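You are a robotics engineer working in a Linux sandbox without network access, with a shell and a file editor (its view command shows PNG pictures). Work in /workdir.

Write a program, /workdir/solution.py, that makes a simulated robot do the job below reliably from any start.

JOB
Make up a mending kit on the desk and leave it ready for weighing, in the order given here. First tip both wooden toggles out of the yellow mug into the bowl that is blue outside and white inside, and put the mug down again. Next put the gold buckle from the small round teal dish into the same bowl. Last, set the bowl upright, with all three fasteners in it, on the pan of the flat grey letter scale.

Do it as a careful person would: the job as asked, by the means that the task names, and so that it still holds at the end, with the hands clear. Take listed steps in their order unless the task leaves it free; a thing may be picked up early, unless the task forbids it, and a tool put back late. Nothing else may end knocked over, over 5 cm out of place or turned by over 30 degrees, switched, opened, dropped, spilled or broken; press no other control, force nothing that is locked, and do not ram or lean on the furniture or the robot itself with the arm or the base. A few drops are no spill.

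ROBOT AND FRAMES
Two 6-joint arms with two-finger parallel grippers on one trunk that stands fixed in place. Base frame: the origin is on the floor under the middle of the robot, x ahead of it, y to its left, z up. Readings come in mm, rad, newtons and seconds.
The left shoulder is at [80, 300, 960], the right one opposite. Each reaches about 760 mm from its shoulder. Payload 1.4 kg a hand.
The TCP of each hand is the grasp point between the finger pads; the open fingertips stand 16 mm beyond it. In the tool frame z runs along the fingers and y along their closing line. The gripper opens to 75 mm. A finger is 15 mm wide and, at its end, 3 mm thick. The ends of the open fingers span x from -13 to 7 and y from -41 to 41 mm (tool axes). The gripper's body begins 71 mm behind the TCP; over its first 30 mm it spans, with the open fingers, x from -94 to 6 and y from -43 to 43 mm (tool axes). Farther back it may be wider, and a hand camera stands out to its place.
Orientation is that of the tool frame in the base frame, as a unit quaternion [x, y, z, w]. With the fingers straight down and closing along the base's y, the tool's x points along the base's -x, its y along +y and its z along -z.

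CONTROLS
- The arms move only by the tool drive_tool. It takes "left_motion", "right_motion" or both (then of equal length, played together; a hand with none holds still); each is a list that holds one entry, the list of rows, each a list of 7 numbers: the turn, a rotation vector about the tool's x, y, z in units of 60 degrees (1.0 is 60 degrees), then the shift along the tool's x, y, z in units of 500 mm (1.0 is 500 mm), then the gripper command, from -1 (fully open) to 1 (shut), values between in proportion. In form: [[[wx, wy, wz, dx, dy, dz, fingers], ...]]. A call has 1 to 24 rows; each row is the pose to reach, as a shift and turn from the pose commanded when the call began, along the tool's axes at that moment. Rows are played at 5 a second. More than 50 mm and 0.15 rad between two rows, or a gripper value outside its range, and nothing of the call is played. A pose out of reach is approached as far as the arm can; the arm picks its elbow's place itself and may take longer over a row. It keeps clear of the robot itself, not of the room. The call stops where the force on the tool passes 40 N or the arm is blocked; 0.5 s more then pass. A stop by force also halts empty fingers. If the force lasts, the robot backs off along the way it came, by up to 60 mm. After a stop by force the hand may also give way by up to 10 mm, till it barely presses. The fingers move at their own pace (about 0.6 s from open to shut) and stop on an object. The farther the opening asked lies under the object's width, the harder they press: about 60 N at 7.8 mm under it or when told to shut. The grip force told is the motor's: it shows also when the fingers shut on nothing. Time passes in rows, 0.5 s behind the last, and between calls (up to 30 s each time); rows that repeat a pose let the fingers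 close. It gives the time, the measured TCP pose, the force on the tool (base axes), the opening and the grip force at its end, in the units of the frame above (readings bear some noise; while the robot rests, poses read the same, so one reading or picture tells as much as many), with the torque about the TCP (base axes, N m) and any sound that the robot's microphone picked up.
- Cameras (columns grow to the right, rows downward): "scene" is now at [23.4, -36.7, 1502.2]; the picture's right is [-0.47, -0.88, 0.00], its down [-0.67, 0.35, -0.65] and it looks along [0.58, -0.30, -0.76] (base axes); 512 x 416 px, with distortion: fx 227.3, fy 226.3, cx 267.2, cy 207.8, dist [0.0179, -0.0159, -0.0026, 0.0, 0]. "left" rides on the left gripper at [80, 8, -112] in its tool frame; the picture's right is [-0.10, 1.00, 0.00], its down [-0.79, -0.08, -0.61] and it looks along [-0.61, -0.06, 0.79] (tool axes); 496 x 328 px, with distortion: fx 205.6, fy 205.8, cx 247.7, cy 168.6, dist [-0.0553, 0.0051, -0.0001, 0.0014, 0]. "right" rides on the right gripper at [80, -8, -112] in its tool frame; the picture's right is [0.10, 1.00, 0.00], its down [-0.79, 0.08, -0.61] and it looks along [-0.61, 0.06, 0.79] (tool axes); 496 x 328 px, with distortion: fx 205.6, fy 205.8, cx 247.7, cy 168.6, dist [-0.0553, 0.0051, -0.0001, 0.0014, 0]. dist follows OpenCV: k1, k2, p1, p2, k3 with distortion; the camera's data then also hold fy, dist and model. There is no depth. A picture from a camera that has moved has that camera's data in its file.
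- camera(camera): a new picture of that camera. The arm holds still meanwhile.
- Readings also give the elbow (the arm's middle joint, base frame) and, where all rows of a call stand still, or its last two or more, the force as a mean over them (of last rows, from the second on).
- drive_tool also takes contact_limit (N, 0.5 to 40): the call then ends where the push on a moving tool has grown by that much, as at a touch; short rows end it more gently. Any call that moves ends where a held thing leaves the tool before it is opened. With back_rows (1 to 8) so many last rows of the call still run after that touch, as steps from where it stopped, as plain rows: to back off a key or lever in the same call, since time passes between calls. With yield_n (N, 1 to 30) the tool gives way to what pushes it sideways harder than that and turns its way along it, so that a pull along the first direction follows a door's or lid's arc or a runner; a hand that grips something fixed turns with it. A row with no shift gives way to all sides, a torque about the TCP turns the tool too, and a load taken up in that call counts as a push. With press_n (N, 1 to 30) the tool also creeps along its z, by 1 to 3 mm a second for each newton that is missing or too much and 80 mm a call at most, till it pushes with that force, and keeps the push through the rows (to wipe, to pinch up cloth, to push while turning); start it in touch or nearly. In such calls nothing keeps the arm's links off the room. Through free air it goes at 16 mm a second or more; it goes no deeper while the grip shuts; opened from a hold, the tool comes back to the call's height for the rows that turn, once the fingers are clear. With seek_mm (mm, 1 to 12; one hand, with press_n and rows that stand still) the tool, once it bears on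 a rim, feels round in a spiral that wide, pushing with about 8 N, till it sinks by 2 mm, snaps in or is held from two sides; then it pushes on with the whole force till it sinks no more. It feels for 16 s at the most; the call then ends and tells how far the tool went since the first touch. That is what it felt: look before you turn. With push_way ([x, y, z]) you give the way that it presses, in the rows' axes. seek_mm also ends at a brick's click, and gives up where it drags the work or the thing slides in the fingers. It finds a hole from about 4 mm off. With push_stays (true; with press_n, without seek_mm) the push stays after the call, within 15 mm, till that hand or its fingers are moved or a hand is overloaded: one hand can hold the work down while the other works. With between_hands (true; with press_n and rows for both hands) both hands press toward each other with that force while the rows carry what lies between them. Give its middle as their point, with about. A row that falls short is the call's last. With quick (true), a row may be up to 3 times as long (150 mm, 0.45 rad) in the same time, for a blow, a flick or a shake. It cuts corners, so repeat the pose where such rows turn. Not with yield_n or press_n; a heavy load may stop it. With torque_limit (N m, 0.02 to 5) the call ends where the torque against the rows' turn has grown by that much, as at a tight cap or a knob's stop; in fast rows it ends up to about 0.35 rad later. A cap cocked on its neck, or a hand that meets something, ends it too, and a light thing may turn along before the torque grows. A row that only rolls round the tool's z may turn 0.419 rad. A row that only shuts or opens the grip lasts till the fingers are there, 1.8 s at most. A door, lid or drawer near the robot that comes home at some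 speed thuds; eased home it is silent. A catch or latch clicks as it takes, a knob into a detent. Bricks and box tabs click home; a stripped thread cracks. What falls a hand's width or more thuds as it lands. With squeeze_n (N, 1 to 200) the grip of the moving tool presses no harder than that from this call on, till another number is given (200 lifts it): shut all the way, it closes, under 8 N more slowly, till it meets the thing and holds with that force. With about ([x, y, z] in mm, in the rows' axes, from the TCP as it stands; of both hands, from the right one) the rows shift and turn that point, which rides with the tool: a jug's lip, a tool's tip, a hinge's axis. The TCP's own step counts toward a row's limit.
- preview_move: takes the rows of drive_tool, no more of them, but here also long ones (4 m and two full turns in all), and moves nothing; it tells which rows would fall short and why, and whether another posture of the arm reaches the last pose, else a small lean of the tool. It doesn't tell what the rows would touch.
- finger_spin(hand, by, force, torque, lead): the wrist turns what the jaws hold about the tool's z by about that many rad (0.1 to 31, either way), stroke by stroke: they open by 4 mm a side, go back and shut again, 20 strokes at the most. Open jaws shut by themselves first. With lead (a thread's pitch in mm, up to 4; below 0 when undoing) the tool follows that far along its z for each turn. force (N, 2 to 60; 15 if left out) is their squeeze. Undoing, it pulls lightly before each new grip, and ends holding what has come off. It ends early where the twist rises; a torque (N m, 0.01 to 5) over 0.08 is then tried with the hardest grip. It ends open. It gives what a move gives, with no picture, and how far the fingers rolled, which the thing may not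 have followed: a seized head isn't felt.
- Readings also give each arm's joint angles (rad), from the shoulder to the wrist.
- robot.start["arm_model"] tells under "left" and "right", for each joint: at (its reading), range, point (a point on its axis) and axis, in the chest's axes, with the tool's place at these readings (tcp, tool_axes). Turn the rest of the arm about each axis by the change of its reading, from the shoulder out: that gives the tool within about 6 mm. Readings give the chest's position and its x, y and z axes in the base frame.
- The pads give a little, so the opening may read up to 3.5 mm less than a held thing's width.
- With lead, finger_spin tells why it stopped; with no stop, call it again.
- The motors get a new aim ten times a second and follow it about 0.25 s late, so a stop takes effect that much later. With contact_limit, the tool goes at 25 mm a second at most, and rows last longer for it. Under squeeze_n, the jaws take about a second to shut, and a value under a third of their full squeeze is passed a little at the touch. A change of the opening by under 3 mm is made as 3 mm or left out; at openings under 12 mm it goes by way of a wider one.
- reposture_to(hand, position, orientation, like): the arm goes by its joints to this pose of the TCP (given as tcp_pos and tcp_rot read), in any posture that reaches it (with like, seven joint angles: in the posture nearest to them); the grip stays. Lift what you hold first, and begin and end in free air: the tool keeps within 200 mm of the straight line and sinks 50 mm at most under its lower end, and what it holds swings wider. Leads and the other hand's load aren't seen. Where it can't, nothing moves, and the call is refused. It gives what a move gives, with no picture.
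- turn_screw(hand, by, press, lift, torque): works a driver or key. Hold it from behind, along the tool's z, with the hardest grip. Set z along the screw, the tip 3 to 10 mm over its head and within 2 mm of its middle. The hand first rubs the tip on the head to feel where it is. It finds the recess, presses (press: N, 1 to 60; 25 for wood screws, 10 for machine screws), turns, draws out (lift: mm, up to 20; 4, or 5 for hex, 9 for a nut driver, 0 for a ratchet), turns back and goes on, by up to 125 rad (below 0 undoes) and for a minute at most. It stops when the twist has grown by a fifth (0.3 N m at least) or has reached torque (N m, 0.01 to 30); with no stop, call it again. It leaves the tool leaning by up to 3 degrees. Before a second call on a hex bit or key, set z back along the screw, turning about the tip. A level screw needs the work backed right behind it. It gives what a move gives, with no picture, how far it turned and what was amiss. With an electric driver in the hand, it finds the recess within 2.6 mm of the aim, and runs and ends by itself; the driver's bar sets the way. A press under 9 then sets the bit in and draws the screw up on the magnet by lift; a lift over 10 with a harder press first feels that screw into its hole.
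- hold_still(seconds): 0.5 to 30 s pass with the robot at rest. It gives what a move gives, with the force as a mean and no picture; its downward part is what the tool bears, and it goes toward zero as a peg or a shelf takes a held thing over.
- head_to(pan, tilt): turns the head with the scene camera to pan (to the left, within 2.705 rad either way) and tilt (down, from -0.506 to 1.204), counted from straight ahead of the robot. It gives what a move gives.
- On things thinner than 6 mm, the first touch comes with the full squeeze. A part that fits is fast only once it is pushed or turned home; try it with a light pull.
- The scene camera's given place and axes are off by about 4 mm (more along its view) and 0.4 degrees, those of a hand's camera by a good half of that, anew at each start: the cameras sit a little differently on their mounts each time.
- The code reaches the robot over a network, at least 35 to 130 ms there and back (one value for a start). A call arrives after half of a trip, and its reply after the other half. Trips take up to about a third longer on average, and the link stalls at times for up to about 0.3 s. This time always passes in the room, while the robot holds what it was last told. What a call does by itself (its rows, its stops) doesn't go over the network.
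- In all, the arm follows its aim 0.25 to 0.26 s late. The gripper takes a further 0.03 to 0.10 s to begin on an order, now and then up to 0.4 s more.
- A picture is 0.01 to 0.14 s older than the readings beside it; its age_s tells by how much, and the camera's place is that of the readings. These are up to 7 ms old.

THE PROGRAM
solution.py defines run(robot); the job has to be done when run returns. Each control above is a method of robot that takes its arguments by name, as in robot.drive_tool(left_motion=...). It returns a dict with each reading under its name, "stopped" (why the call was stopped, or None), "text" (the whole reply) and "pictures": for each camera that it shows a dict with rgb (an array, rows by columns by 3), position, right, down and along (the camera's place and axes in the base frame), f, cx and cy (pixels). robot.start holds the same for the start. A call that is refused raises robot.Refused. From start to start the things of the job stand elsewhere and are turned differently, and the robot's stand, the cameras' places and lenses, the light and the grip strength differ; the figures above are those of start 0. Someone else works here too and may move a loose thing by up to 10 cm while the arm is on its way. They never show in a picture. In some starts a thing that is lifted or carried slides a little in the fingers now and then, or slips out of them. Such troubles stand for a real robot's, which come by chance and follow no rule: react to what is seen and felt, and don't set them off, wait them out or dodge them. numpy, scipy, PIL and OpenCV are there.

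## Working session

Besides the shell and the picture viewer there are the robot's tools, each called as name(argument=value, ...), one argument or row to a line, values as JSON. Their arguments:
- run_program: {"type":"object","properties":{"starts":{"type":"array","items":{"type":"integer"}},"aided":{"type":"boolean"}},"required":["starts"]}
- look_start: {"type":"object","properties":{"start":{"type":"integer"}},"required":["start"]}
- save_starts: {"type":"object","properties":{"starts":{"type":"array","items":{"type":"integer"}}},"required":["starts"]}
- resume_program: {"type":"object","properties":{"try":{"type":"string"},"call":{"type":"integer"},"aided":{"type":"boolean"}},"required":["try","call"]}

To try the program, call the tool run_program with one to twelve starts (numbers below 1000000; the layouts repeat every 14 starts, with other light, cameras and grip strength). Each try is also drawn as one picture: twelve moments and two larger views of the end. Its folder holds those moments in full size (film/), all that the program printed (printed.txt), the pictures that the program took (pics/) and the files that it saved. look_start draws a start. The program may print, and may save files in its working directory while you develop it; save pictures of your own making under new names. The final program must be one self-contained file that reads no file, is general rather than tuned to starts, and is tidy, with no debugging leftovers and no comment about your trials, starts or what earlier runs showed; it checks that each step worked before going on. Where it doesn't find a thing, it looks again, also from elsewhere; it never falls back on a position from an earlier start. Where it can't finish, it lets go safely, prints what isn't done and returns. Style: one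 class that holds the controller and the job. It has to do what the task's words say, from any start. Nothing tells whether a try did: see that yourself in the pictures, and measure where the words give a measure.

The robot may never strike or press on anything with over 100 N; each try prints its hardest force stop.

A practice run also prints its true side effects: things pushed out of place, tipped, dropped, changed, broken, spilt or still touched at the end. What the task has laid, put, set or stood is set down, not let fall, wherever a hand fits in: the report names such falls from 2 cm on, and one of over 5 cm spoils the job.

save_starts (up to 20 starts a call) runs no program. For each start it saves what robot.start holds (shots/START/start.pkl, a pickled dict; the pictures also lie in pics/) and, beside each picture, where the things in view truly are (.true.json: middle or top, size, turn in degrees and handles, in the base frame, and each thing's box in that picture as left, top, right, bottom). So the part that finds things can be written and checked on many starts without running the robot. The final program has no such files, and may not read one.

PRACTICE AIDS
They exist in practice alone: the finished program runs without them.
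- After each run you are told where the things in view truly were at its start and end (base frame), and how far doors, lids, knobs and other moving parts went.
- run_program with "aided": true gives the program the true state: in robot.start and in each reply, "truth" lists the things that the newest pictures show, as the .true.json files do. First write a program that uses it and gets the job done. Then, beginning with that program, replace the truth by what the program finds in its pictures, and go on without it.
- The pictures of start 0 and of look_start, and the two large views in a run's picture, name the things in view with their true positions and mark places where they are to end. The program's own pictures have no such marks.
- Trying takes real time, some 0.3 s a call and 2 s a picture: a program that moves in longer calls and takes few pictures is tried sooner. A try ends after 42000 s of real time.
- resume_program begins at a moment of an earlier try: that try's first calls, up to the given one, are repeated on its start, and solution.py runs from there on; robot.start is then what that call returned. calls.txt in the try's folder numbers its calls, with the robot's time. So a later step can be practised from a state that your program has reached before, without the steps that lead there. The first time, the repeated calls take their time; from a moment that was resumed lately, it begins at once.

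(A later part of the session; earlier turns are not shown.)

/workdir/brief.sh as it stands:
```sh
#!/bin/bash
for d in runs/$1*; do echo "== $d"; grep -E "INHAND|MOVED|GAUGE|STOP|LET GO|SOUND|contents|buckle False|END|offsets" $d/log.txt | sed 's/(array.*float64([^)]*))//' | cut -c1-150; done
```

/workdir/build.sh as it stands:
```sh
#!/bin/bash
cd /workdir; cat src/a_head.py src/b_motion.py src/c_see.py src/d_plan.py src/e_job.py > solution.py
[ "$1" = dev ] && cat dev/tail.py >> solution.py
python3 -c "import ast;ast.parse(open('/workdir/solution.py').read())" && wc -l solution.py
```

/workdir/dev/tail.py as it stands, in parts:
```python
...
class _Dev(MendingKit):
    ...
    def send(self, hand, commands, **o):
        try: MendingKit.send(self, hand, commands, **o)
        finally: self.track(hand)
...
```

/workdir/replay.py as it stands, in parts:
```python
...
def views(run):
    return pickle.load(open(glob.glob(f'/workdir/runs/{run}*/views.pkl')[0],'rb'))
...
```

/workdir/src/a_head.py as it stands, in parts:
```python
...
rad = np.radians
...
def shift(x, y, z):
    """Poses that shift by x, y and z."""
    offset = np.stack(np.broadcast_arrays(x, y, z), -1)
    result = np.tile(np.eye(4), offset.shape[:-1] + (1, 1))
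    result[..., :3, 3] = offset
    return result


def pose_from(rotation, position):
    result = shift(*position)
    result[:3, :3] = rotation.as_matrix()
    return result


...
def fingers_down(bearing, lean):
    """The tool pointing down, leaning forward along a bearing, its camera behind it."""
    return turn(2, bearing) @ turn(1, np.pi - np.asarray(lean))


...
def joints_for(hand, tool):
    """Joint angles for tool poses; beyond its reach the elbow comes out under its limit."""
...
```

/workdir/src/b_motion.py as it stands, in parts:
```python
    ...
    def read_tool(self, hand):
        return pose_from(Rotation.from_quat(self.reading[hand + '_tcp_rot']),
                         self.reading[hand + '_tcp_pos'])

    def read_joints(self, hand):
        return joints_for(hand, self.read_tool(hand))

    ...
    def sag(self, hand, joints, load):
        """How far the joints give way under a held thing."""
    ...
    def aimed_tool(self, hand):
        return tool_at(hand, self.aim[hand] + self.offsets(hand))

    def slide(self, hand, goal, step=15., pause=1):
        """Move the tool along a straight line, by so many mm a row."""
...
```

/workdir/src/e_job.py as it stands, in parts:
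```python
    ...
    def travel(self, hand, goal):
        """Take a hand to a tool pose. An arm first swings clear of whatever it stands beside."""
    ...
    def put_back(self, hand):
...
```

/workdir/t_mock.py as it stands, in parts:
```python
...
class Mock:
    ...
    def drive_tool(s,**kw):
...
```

View /workdir/runs/021_start115/film.png

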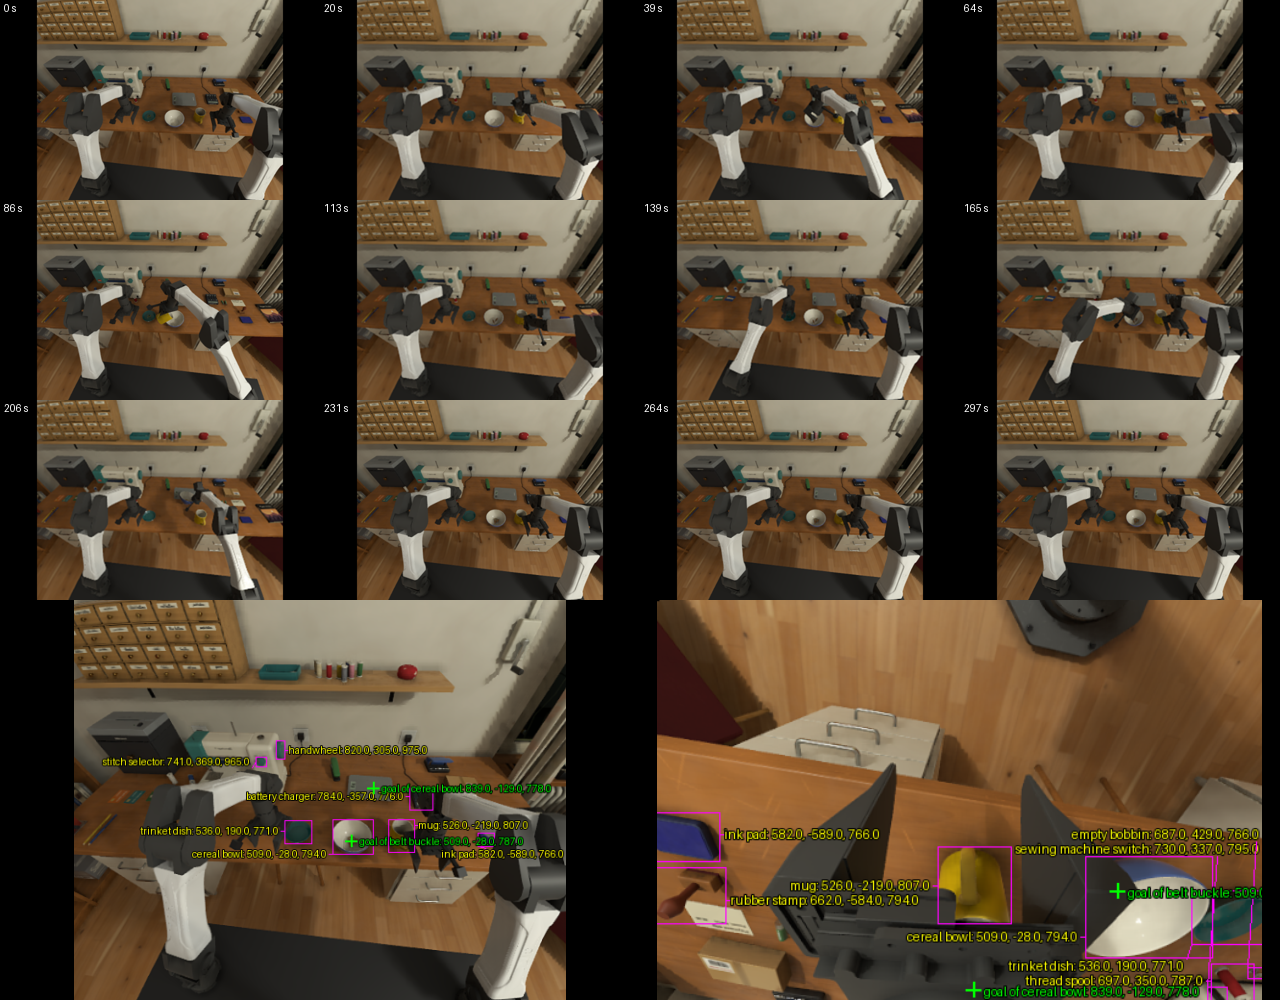

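```bash
cd /workdir && cat t_hand.py; python3 t_hand.py 021_start115 "cereal bowl" 126 140; python3 t_hand.py 021_start115 mug 12 17; sed -n '/PICK bowl t 167/,/LET GO 139/p' runs/021_start115/log.txt | grep "settle\|fingers" | cut -c1-200
```

```text
from replay import *
N = {'mug': 'mug', 'bowl': 'cereal bowl', 'buckle': 'belt buckle'}
run,name,a,b=sys.argv[1],sys.argv[2],int(sys.argv[3]),int(sys.argv[4])
L=pickle.load(open(glob.glob(f'/workdir/runs/{run}*/log.pkl')[0],'rb'))
for i,(n,kw,r) in enumerate(L,1):
    if a<=i<=b and n=='drive_tool':
        h='left' if 'left_motion' in kw else 'right'
        t={x['name']:x for x in r.get('truth') or []}.get(N[name])
        T=pose_from(Rotation.from_quat(r[h+'_tcp_rot']),r[h+'_tcp_pos'])
        print(i,len(kw[h+'_motion'][0]),'t',r['clock'],'tcp',T[:3,3].round(),'w',r[h+'_gripper_width'],'g',r[h+'_grasp_force'],'loc',np.linalg.solve(T,np.r_[t['centre'],1])[:3] if t else None,'z',t and t['centre'][2],'tilt',t and t['tilt'],(r['stopped'] or '')[:17])
12 3 t 15.5 tcp [ 492. -214.  823.] w 13.5 g 56.8 loc [-18.83   0.38  48.45] z 808.0 tilt 0 
13 6 t 17.3 tcp [ 492. -215.  846.] w 13.5 g 56.5 loc [-16.45   0.64  48.33] z 829.0 tilt 1 
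15 12 t 19.8 tcp [ 546. -188.  898.] w 0.0 g 43.2 loc [74.01 17.84 54.06] z 807.0 tilt 0 stopped in row 7 
16 3 t 21.0 tcp [ 546. -188.  897.] w 0.0 g 43.6 loc [73.95 17.81 54.  ] z 807.0 tilt 0 
17 3 t 22.4 tcp [ 546. -188.  897.] w 9.9 g 0.1 loc [74.01 17.6  54.05] z 807.0 tilt 0 
#116 settle right [-24.2  -6.6 -26.6] -> [-3.9 -1.3 -3. ] in 4 tcp [495. -96. 859.]
#123 fingers right 46 -> 45.9 err [-5.2 -1.4 -4.4] -> [-5.6 -1.5 -5.3] F [3.0, 1.6, -1.9]
#124 settle right [-14.   -3.5  -9.7] -> [-4.1 -2.2 -6.7] in 4 tcp [525. -77. 805.]
#129 fingers right 0 -> 12.9 err [-4.1 -2.2 -6.7] -> [-3.6  0.7 -1.1] F [-0.9, 0.1, -1.1]
#131 settle right [ -8.9  -3.1 -14.2] -> [-3.5 -3.1 -5.1] in 1 tcp [525. -78. 832.]
#133 settle right [-48.6  33.9 -19.7] -> [-14.6  -2.4 -22.3] in 4 tcp [ 687. -177.  823.]Traceback (most recent call last):
  File "/workdir/t_hand.py", line 8, in <module>
    t={x['name']:x for x in r.get('truth') or []}.get(N[name])
                                                      ~^^^^^^
KeyError: 'cereal bowl'
```

```bash
cd /workdir && for s in 116 118 122 123 124 125; do ./brief.sh 021_start$s; done
```

```text
== runs/021_start116
  MOVED #16 mug [-1.  6.  1.] tcp-to-it 70
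  INHAND #17 mug tilt-off -0 loc [ 37. -60.   9.] w 11.1
#18 GAUGE [-1. -4.  0.] [-4.  0. -4.] tcp at [-28.  18.  81.]  tilt 1 true 0
  offsets left [ 1.1  0.6 -0.3 -4.1  0.9 -3.2] lean 54 w 11.1
#22 GAUGE [1. 0. 0.] [-2.  1. -1.] tcp at [-28.  18.  80.]  tilt 59 true 59
  SOUND 25 heard: thud, thud
  INHAND #28 mug tilt-off 5 loc [ 34. -60.  13.] w 9.2
#29 GAUGE [ 1.  1. -4.] [0. 5. 0.] tcp at [-31.  14.  82.]  tilt 5 true 5
  INHAND #30 mug tilt-off 0 loc [ 34. -60.  14.] w 9.2
  contents (551, 0) (2, np.False_)
  MOVED #49 dish [7. 2. 0.] tcp-to-it 12
  INHAND #50 buckle tilt-off 1 loc [ -0. -13.  14.] w 23.1
  offsets left [ 0.6  0.6 -1.3 -1.8  2.3 -1.6] lean 0 w 23.1
  contents (474, 581) (2, np.True_)
  INHAND #74 bowl tilt-off 1 loc [  8. -57.  35.] w 12.6
#75 GAUGE [-0. -1.  0.] [-1. -2.  0.] tcp at [-15.  67.  52.]  tilt 3 true 2
  offsets left [ 1.1  0.4 -1.3 -2.1  3.1 -1.1] lean 15 w 12.6
#78 GAUGE [0. 1. 0.] [ 0.  1. -0.] tcp at [-16.  68.  51.]  tilt 1 true 2
END t 141.8 calls 87
== runs/021_start118
  INHAND #15 mug tilt-off 0 loc [-14.  -4.  42.] w 13.8
#16 GAUGE [ 0. -0. -0.] [ 1. -0. -0.] tcp at [66.  0. 61.]  tilt 2 true 1
  offsets left [ 0.7  0.6  1.1 -1.8 -0.6 -0.4] lean 52 w 13.8
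#21 GAUGE [-1. -0.  1.] [-0.  1.  1.] tcp at [65.  0. 62.]  tilt 59 true 57
#29 GAUGE [ 2.  0. -1.] [ 0. -1. -1.] tcp at [67.  0. 61.]  tilt 1 true 1
  contents (551, 0) (2, np.False_)
  MOVED #50 dish [ 2. -7.  0.] tcp-to-it 14
  MOVED #50 buckle [1. 6. 0.] tcp-to-it 12
  INHAND #51 buckle tilt-off 1 loc [ 0.  0. 14.] w 23.2
  offsets left [ 0.3  0.2 -0.1 -0.4  0.3 -0.6] lean 4 w 23.2
  contents (546, 381) (2, np.True_)
  INHAND #74 bowl tilt-off 1 loc [21. 66. 28.] w 10.3
#75 GAUGE [-1.  2. -2.] [ 2. -1.  2.] tcp at [-16. -67.  54.]  tilt 2 true 2
  offsets right [-1.4  1.3 -0.3  1.  -1.8 -4.6] lean 46 w 10.3
#80 GAUGE [-1. -0.  1.] [-1.  0. -1.] tcp at [-15. -67.  55.]  tilt 0 true 1
END t 143.0 calls 89
== runs/021_start122
  INHAND #13 mug tilt-off -0 loc [-21.  -7.  51.] w 13.7
#14 GAUGE [-0.  1.  2.] [-1. -1. -2.] tcp at [65. -1. 60.]  tilt 1 true 0
  offsets right [ 1.1  0.3  0.9 -0.2 -0.3 -2.1] lean 52 w 13.7
#19 GAUGE [-1.  0.  1.] [-0.  0. -0.] tcp at [64. -1. 60.]  tilt 60 true 57
#26 GAUGE [ 1. -0. -1.] [-0. -1.  0.] tcp at [65. -1. 60.]  tilt 6 true 4
  contents (540, 0) (2, np.False_)
  INHAND #49 buckle tilt-off 0 loc [ 2.  4. 18.] w 23.2
  offsets left [-1.  -1.5  1.3 -3.   0.1  2.8] lean 1 w 23.2
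  contents (413, 573) (2, np.True_)
  MOVED #63 mug [ 13. -82.   0.] tcp-to-it 154
  INHAND #76 bowl tilt-off 1 loc [-10.  66.  38.] w 10.6
#77 GAUGE [-1.  1. -4.] [3. 1. 0.] tcp at [ 21. -66.  56.]  tilt 3 true 2
  offsets right [-0.7 -0.   0.5  0.3 -0.3 -2.5] lean 15 w 10.6
#82 GAUGE [-1.  2.  2.] [-0. -1. -1.] tcp at [ 20. -63.  54.]  tilt 1 true 0
END t 154.3 calls 92
== runs/021_start123
  INHAND #17 mug tilt-off 5 loc [-13.  -6.  47.] w 13.4
#18 GAUGE [ 2. -0. -0.] [ 0. -6. -0.] tcp at [68.  0. 59.]  tilt 6 true 6
  offsets right [ 0.5  0.3  0.   0.  -0.5  4. ] lean 52 w 13.4
  INHAND #19 mug tilt-off -1 loc [-10.   3.  49.] w 13.4
#21 GAUGE [-1.  0.  0.] [-0.  1. -0.] tcp at [67. -0. 60.]  tilt 59 true 59
#28 GAUGE [ 2. -0. -0.] [-0. -1.  0.] tcp at [68. -0. 59.]  tilt 6 true 6
  contents (550, 0) (2, np.False_)
  INHAND #48 buckle tilt-off -0 loc [-6. -7. 17.] w 23.0
  offsets right [-0.1 -0.1  0.2  1.  -0.6  2.5] lean 1 w 23.0
  contents (416, 486) (2, np.True_)
  INHAND #68 bowl tilt-off 0 loc [18. 59. 30.] w 11.2
#69 GAUGE [ 0.  2. -2.] [ 3. -2.  4.] tcp at [  1. -69.  54.]  tilt 2 true 1
  offsets right [ 0.1 -0.2  0.1  1.2 -0.6  2.3] lean 45 w 11.2
#73 GAUGE [-0. -0.  0.] [-1. -0. -1.] tcp at [  1. -69.  54.]  tilt 1 true 1
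END t 126.7 calls 82
== runs/021_start124
  INHAND #16 mug tilt-off -0 loc [-21.  -1.  50.] w 13.6
#17 GAUGE [1. 0. 0.] [ 0.  0. -1.] tcp at [66. -0. 60.]  tilt 1 true 0
  offsets right [-0.9  0.5  0.   0.1 -1.7  2.8] lean 52 w 13.6
#22 GAUGE [ 0. -0. -0.] [-0. -0.  1.] tcp at [67. -0. 60.]  tilt 60 true 58
  INHAND #28 mug tilt-off 6 loc [-16.   2.  53.] w 13.6
#31 GAUGE [-2.  0.  1.] [ 0. -7. -1.] tcp at [65. -0. 61.]  tilt 7 true 8
  INHAND #32 mug tilt-off 1 loc [-14.   1.  53.] w 13.6
  MOVED #35 mug [-2. -3. -5.] tcp-to-it 53
  contents (609, 0) (2, np.False_)
  INHAND #50 buckle tilt-off 1 loc [-1. -1. 16.] w 23.2
  offsets right [-0.8  0.2  0.5  0.3 -1.1  2.4] lean 9 w 23.2
  contents (440, 606) (2, np.True_)
  INHAND #74 bowl tilt-off 2 loc [27. 66. 24.] w 12.0
#75 GAUGE [0. 0. 0.] [ 0. -0.  0.] tcp at [-54. -44.  52.]  tilt 1 true 3
  offsets left [-1.1 -0.7  1.2 -2.4 -0.1  3.4] lean 46 w 12.0
#79 GAUGE [0. 0. 0.] [ 0. -0.  0.] tcp at [-54. -44.  52.]  tilt 0 true 4
  MOVED #83 buckle [-4. -4. -3.] tcp-to-it 81
END t 137.5 calls 88
== runs/021_start125
  INHAND #20 mug tilt-off -0 loc [-18.  -4.  48.] w 13.7
#21 GAUGE [ 2.  0. -2.] [-1. -2. -0.] tcp at [69. -0. 60.]  tilt 2 true 0
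  offsets left [ 0.5  0.8  0.5 -0.7 -1.5 -1.5] lean 52 w 13.7
#26 GAUGE [-2. -0. -0.] [-0.  2.  0.] tcp at [67. -0. 62.]  tilt 58 true 57
#34 GAUGE [2. 0. 0.] [ 0. -2. -0.] tcp at [68. -0. 61.]  tilt 1 true 1
  contents (516, 0) (2, np.False_)
  INHAND #54 buckle tilt-off 0 loc [-3. -3. 11.] w 23.0
  offsets left [-0.   0.9 -0.7  0.4 -1.2 -2.1] lean 1 w 23.0
  contents (471, 508) (2, np.True_)
  MOVED #70 mug [-14. -67.   0.] tcp-to-it 118
  INHAND #79 bowl tilt-off 1 loc [23. 62. 29.] w 10.9
#80 GAUGE [-6. -0.  1.] [ 1. -1.  1.] tcp at [ 33. -62.  55.]  tilt 2 true 2
  offsets right [ 0.1  0.3 -0.3  0.5  0.7 -0.4] lean 46 w 10.9
#85 GAUGE [ 3. -0. -5.] [ 1. -2.  2.] tcp at [ 29. -65.  56.]  tilt 1 true 1
#90 GAUGE [-2.  1.  4.] [-0.  1. -1.] tcp at [ 32. -63.  55.]  tilt 1 true 2
  MOVED #93 buckle [-6. -1. -7.] tcp-to-it 70
END t 151.0 calls 99
```

```bash
cd /workdir && cat > t_sync.py <<'E'
from replay import *
np.set_printoptions(precision=1,suppress=True,linewidth=200)
for f in sorted(glob.glob('runs/*/log.pkl')):
    L=pickle.load(open(f,'rb'))
    for i,(n,kw,r) in enumerate(L):
        if r.get('stopped') and n=='drive_tool':
            h='left' if 'left_motion' in kw else 'right'
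            print(f.split('/')[1],i+1,r['stopped'][:110])
            P=lambda r:pose_from(Rotation.from_quat(r[h+'_tcp_rot']),r[h+'_tcp_pos'])
            S=P(r);E=[]
            for n2,kw2,r2 in L[i+1:]:
                if n2=='drive_tool' and h+'_motion' in kw2:
                    if r2['stopped']:break
                    w=np.array(kw2[h+'_motion'][0][-1]);S=S@pose_from(Rotation.from_rotvec(w[:3]*rad(60)),w[3:6]*500)
                    if r2[h+'_grasp_force']<5:E.append(np.degrees(joints_for(h,P(r2))-joints_for(h,S)))
            if E:print('   n',len(E),'first',E[0],'median',np.median(E,0),'sd',np.std(E,0))
E
python3 t_sync.py
```

```text
  File "/workdir/t_sync.py", line 5, in <module>
    for i,(n,kw,r) in enumerate(L):
          ^^^^^^^^
ValueError: too many values to unpack (expected 3)
```

```bash
cd /workdir && sed -i "s/    for i,(n,kw,r) in enumerate(L):/    if len(L[0])!=3:continue\n    for i,(n,kw,r) in enumerate(L):/" t_sync.py && python3 t_sync.py
```

```text
007_start8 14 stopped in row 15 (right hand): the held thing left the tool; the commanded pose is now the measured one
   n 64 first [-0. -0. -0.  0. -0. -0.] median [ 0.  -0.2  0.2  0.  -0.1  0.1] sd [0.2 0.6 0.5 0.4 0.3 0.3]
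010_start8 49 stopped in row 9 (right hand): the held thing left the tool; the commanded pose is now the measured one
   n 17 first [-0.   0.1 -0.2  0.2 -0.  -0. ] median [-0.1  0.2 -0.4 -0.1 -0.2 -0. ] sd [0.2 0.6 0.8 0.4 0.3 0.2]
012_start113 47 stopped in row 18 (left hand): the held thing left the tool; the commanded pose is now the measured one
   n 15 first [ 0.1  0.  -0.   0.   0.   0.1] median [ 0.1  0.5 -0.1  0.1 -0.1  0.2] sd [0.2 0.7 0.7 0.8 0.3 0.3]
012_start117 51 stopped in row 15 (right hand): the held thing left the tool; the commanded pose is now the measured one
   n 15 first [ 0.  0. -0.  0.  0.  0.] median [ 0.   0.5 -0.3  0.3  0.  -0.1] sd [0.2 0.6 0.5 0.4 0.3 0.3]
012_start119 34 stopped in row 7 (right hand): the held thing left the tool; the commanded pose is now the measured one
   n 43 first [-0.  0. -0.  0. -0. -0.] median [-0.1  0.  -0.1  0.  -0.1 -0.3] sd [0.2 0.8 0.9 0.6 0.2 0.3]
016_start113 24 stopped in row 3 (left hand): the held thing left the tool; the commanded pose is now the measured one
021_start115 15 stopped in row 7 (right hand): the held thing left the tool; the commanded pose is now the measured one
   n 52 first [ 0.  0.  0. -0.  0.  0.] median [ 0.1  0.1  0.1  0.  -0.  -0. ] sd [0.2 0.6 0.5 0.6 0.3 0.3]
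```

```bash
cd /workdir; grep -l "out of reach" runs/*/* 2>/dev/null | head; grep -h -a -o ".\{80\}out of reach.\{200\}" runs/00*/*.pkl runs/00*/*.txt 2>/dev/null | head -5 | cut -c1-400; cat mk_resume.py; sed -n 1,20p runs/021_start115/calls.txt | cut -c1-200
```

```text
runs/002_start10/log.pkl
runs/006_start8/solution.py
runs/007_start3/solution.py
runs/007_start4/log.pkl
runs/007_start4/printed.txt
runs/007_start4/solution.py
runs/007_start8/solution.py
runs/008_start3/solution.py
runs/008_start4/solution.py
runs/009_start4/solution.py
import sys,subprocess,base64,zlib,textwrap
from replay import views
run,call,body=sys.argv[1],int(sys.argv[2]),open(sys.argv[3]).read()
subprocess.run(['./build.sh','dev'])
st={str(e[0]):e[3] for e in views(run) if e[0]==call}
s=open('solution.py').read()
s=s.replace("""    k = _Dev(_Spy(robot))
    try: k.run()
""",f"""    import base64, zlib
    k = _Dev.__new__(_Dev); k.__dict__.update(_pk.loads(zlib.decompress(base64.b64decode({base64.b64encode(zlib.compress(st[str(call)]))!r})))); k.robot = _Spy(robot)
    try:
"""+textwrap.indent(body,' '*8))
open('solution.py','w').write(s)
1 0.1 s camera
2 2.0 s drive_tool
3 4.4 s drive_tool
4 4.5 s camera
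5 8.0 s drive_tool
6 8.1 s camera
7 9.1 s drive_tool
8 10.3 s drive_tool
9 12.7 s drive_tool
10 12.8 s camera
11 13.9 s drive_tool
12 15.5 s drive_tool
13 17.3 s drive_tool
14 17.4 s camera
15 19.8 s drive_tool
16 21.0 s drive_tool
17 22.4 s drive_tool
18 23.6 s drive_tool
19 25.8 s drive_tool
20 29.9 s drive_tool
```

```bash
cd /workdir && python3 - <<'E'
import pickle
L=pickle.load(open('runs/007_start4/log.pkl','rb'))
for n,kw,r in L:
    if 'out of reach' in r['text']: print([l for l in r['text'].splitlines() if 'reach' in l]);break
E
cat > /tmp/body.py <<'E'
h='right'
def res(tag):
    print(tag, 'read-sent', np.degrees(k.read_joints(h)-joints_for(h,k.sent[h])), (k.read_tool(h)-k.sent[h])[:3,3])
def dither(tag):
    q=joints_for(h,k.sent[h]);E=[]
    for s in (1,-1):
        k.send(h,np.array([q+s*0.04]*3+[q+s*0.02,q,q,q]));E.append(k.read_joints(h)-q-k.sag(h,q,k.held[h]))
    print(tag,'mismatch',np.degrees(np.mean(E,0)))
def raw(rows):
    k.reading=k.robot.drive_tool(right_motion=[rows]);print([l for l in k.reading['text'].splitlines() if not l.startswith(('left_','right_','chest','head','clock'))],k.reading['stopped'])
    k.sent[h]=k.read_tool(h);k.aim[h]=k.read_joints(h)
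def line(d,n):
    f=1-2*k.opening[h]/75;v=k.sent[h][:3,:3].T@np.array(d,float)/500
    return [[0,0,0,*map(float,v*(i+1)/n),f] for i in range(n)]
k.slide(h,shift(0,0,110)@k.aimed_tool(h));A=k.aimed_tool(h)
dither('loaded, no stop')
raw(line((330,0,0),12));k.send(h,np.array([joints_for(h,k.sent[h])]*3));res('after reach')
k.slide(h,A);dither('loaded, after reach')
T=k.read_tool(h)
try:
    k.reading=k.robot.reposture_to(hand=h,position=list(k.reading[h+'_tcp_pos']),orientation=list(k.reading[h+'_tcp_rot']),like=list(k.reading[h+'_joint angles']));k.sent[h]=T;res('reposture');dither('loaded, after reposture')
except k.robot.Refused as e: print('refused',e)
k.put_back(h)
k.travel(h,shift(400,-400,800)@fingers_down(0,0));A=k.aimed_tool(h);dither('free, no stop')
raw(line((0,0,-220),22));k.send(h,np.array([joints_for(h,k.sent[h])]*3));res('after force')
k.slide(h,A);dither('free, after force')
raw(line((0,0,400),20));k.send(h,np.array([joints_for(h,k.sent[h])]*3));res('after reach')
k.slide(h,A);dither('free, after reach')
E
python3 mk_resume.py 021_start123 21 /tmp/body.py; python3 - <<'E'
from replay import *
print([(e[0],e[1],e[2]) for e in views('021_start123')][:8])
E
python3 mk_resume.py 021_start123 18 /tmp/body.py
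```

```text
["left hand out of reach, approached as far as the arm can: row 1 (row 1: the arm would meet the robot's body; short by 11.0 mm and 0.0 rad)"]
1464 solution.py
[(1, 'scene', True), (4, 'right', False), (9, 'right', False), (14, 'right', False), (18, 'right', 'gauge'), (20, 'scene', False), (21, 'right', 'gauge'), (28, 'right', 'gauge')]
1464 solution.py
```

resume_program(
  try="021_start123",
  call=18,
  aided=true,
)

```text
start 123: the program ran to its end; ended at 89 s after 33 calls; force stops 0; side effects: none; picture: runs/022_start123/film.png
truly, at the start (base frame, mm): mug middle [599.0, -284.0, 807.0], turned -139.0 degrees; cereal bowl middle [457.0, -132.0, 794.0], turned 114.0 degrees; belt buckle middle [351.0, 30.0, 766.0], turned -139.0 degrees; letter scale pan top [718.0, -74.0, 778.0], turned -139.0 degrees; sewing speed dial middle [405.0, 297.0, 875.0], turned to 0.0 degrees (shut 0.0, open 70.0); thread spool middle [382.0, 255.0, 787.0], turned -97.0 degrees; empty bobbin middle [326.0, 312.0, 766.0], turned -139.0 degrees; stitch selector middle [405.0, 297.0, 965.0], turned to 0.6 degrees (shut 0.0, open 70.0); sewing machine switch middle [416.0, 264.0, 795.0], turned to -0.0 degrees (shut 0.0, open 20.0); sewing machine middle [372.0, 451.0, 926.0], turned -49.0 degrees; handwheel middle [507.0, 294.0, 975.0], turned to -0.0 degrees (shut 0.0, open 360.0); trinket dish middle [351.0, 30.0, 771.0], turned -139.0 degrees; winder spindle middle [460.0, 348.0, 1033.0], turned to -0.0 degrees (shut 0.0, open 360.0); bobbin cover middle [230.0, 506.0, 830.0], slid to 0.0 (shut 0.0, open 28.0); wound bobbin middle [238.0, 513.0, 822.0], turned -139.0 degrees; presser foot middle [268.0, 540.0, 848.0], slid to -0.0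 (shut 0.0, open 6.0)
truly, at the end (base frame, mm): mug middle [599.0, -287.0, 807.0], turned -135.0 degrees; cereal bowl middle [457.0, -132.0, 794.0], turned 114.0 degrees; belt buckle middle [351.0, 30.0, 766.0], turned -139.0 degrees; letter scale pan top [718.0, -74.0, 778.0], turned -139.0 degrees; sewing speed dial middle [405.0, 297.0, 875.0], turned to 0.0 degrees (shut 0.0, open 70.0); thread spool middle [382.0, 255.0, 787.0], turned -97.0 degrees; empty bobbin middle [326.0, 312.0, 766.0], turned -139.0 degrees; stitch selector middle [405.0, 297.0, 965.0], turned to 0.5 degrees (shut 0.0, open 70.0); sewing machine switch middle [416.0, 264.0, 795.0], turned to -0.0 degrees (shut 0.0, open 20.0); sewing machine middle [372.0, 451.0, 926.0], turned -49.0 degrees; handwheel middle [507.0, 294.0, 975.0], turned to -0.0 degrees (shut 0.0, open 360.0); trinket dish middle [351.0, 30.0, 771.0], turned -139.0 degrees; winder spindle middle [460.0, 348.0, 1033.0], turned to -0.0 degrees (shut 0.0, open 360.0); bobbin cover middle [230.0, 506.0, 830.0], slid to 0.0 (shut 0.0, open 28.0); wound bobbin middle [238.0, 513.0, 822.0], turned -139.0 degrees; presser foot middle [268.0, 540.0, 848.0], slid to -0.0 (shut 0.0, open 6.0)
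truly, parts that move: sewing speed dial turns from 0 (shut) to 70 (open) degrees: 0 at the start, 0 to 0 on the way, 0 at the end; stitch selector turns from 0 (shut) to 70 (open) degrees: 0.6 at the start, 0.5 to 0.6 on the way, 0.5 at the end; sewing machine switch turns from 0 (shut) to 20 (open) degrees: -0 at the start, -0 to -0 on the way, -0 at the end; handwheel turns from 0 (shut) to 360 (open) degrees: -0 at the start, -0 to -0 on the way, -0 at the end; winder spindle turns from 0 (shut) to 360 (open) degrees: -0 at the start, -0 to -0 on the way, -0 at the end; bobbin cover slides from 0 (shut) to 28 (open) mm: 0 at the start, 0 to 0 on the way, 0 at the end; presser foot slides from 0 (shut) to 6 (open) mm: -0 at the start, -0 to -0 on the way, -0 at the end; letter scale tare button slides from 0 (shut) to 2 (open) mm: -0 at the start, -0 to -0 on the way, -0 at the end
loaded, no stop mismatch [ 0.1 -0.  -0.5 -0.4  0.2  0.1]
['right hand out of reach, approached as far as the arm can: row 5 (row 5: the arm is stretched; short by 28.0 mm and 0.0 rad)', "right joints allow a turn about the tool's z of: [0.0, -1.222]"] None
after reach read-sent [-0.   0.1 -0.3  0.2 -0.  -0. ] [-0.2 -0.   0.7]
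loaded, after reach mismatch [-0.5 -1.   0.  -3.2 -2.1  0. ]
reposture read-sent [-0.   0.2  1.   1.8  1.6  0.1] [ -8.6  -2.4 -14. ]
loaded, after reposture mismatch [ 0.   0.1 -0.1 -0.8  0.  -0.1]
free, no stop mismatch [ 0.   0.   0.3 -0.2  0.1 -0. ]
["right joints allow a turn about the tool's z of: [2.443, -1.745]"] None
after force read-sent [ 0. -0.  0.  0. -0.  0.] [-0.   0.1  0.1]
free, after force mismatch [ 0.2  0.8  0.2 -0.6  0.2  0.2]
['right hand out of reach, approached as far as the arm can: row 11 (row 11: joint 4 at its end (1 is at the shoulder); short by 20.0 mm and 0.0 rad)', "right joints allow a turn about the tool's z of: [2.443, -1.745]"] None
after reach read-sent [-0.1 -0.1  0.1 -0.1 -0.1 -0.1] [0. 0. 0.]
free, after reach mismatch [ 0.   0.8 -0.4 -0.1  0.3  0.1]
```

```bash
cd /workdir && python3 - <<'E'
import re,glob,numpy as np
for f in sorted(glob.glob('runs/019*/log.txt')+glob.glob('runs/021*/log.txt')):
    o=[]
    for l in open(f):
        m=re.match(r'#(\d+) settle \w+ \[(.*?)\] -> \[(.*?)\] in (\d)',l)
        if m:o.append('%.0f>%.0f'%tuple(np.linalg.norm(np.array(m[i].split(),float)) for i in(2,3)))
    print(f.split('/')[1],' '.join(o))
E
python3 - <<'E'
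from replay import *
for run,c in (('021_start122',63),('021_start125',70)):
    L=pickle.load(open(f'runs/{run}/log.pkl','rb'))
    for i in range(c-3,c+2):
        n,kw,r=L[i]
        t={x['name']:x for x in r.get('truth') or []}.get('mug')
        print(run,i+1,n,list(kw)[0],r.get('clock'),r.get('right_tcp_pos'),t and (t['centre'],t['yaw'],t['tilt']))
E
```

```text
019_start113 3>3 1>1 3>1 5>5 3>1 4>2 2>2 1>1 1>1 1>1 3>1 2>2 12>8 14>12
019_start117 3>1 4>0 2>2 5>5 5>1 4>1 2>2 3>2 6>6 2>2 2>2 1>1 6>6 1>1
019_start119 5>1 5>2 1>1 4>4 2>2 7>1 2>2 2>2 3>3 3>1 3>1 2>2 8>3 1>1
019_start121 1>1 2>2 3>1 3>3 1>1 6>2 2>2 2>2 3>3 2>2 4>2 3>2 9>1 3>1
021_start115 2>2 1>1 2>2 1>1 28>19 30>8 6>8 12>10 21>3 26>9 3>3 2>2 7>7 1>1 37>5 17>8 17>7 62>27 30>4
021_start116 4>2 3>1 2>2 4>4 2>2 3>3 2>0 1>1 1>1 4>2 3>1 2>2 7>7 2>2
021_start118 3>0 3>2 2>2 8>3 1>1 4>3 1>1 3>2 7>7 2>2 2>2 1>1 8>2 3>2
021_start122 1>1 1>1 2>2 2>2 5>1 1>1 2>2 1>1 2>2 2>2 1>1 3>4 5>5 3>2
021_start123 5>2 6>1 2>2 3>3 2>2 5>0 3>2 1>1 6>6 2>2 1>1 0>0 5>5 2>2
021_start124 5>1 4>1 2>2 7>7 3>2 7>1 2>2 2>2 6>6 1>1 2>2 3>2 11>1 2>2
021_start125 7>2 5>2 5>1 2>2 3>2 4>2 2>2 2>2 4>4 3>2 2>2 2>2 8>3 4>2 10>1
021_start122 61 drive_tool left_motion 107.3 [395.3, -257.6, 882.1] ([435.0, -210.0, 807.0], -167.0, 0)
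021_start122 62 drive_tool left_motion 109.2 [395.3, -257.6, 882.1] ([435.0, -210.0, 807.0], -167.0, 0)
021_start122 63 drive_tool right_motion 111.0 [372.2, -172.0, 881.3] ([448.0, -292.0, 807.0], -173.0, 0)
021_start122 64 drive_tool right_motion 114.0 [400.4, -40.7, 876.2] ([448.0, -292.0, 807.0], -173.0, 0)
021_start122 65 camera camera None None ([448.0, -292.0, 807.0], -173.0, 0)
021_start125 68 drive_tool left_motion 112.3 [396.3, -302.9, 884.1] ([464.0, -153.0, 807.0], 178.0, 0)
021_start125 69 drive_tool left_motion 114.1 [396.3, -302.9, 884.1] ([464.0, -153.0, 807.0], 178.0, 0)
021_start125 70 drive_tool right_motion 115.8 [373.3, -176.5, 884.7] ([450.0, -220.0, 807.0], 179.0, 0)
021_start125 71 drive_tool right_motion 119.0 [465.4, 67.0, 877.5] ([450.0, -220.0, 807.0], 179.0, 0)
021_start125 72 camera camera None None ([450.0, -220.0, 807.0], 179.0, 0)
```

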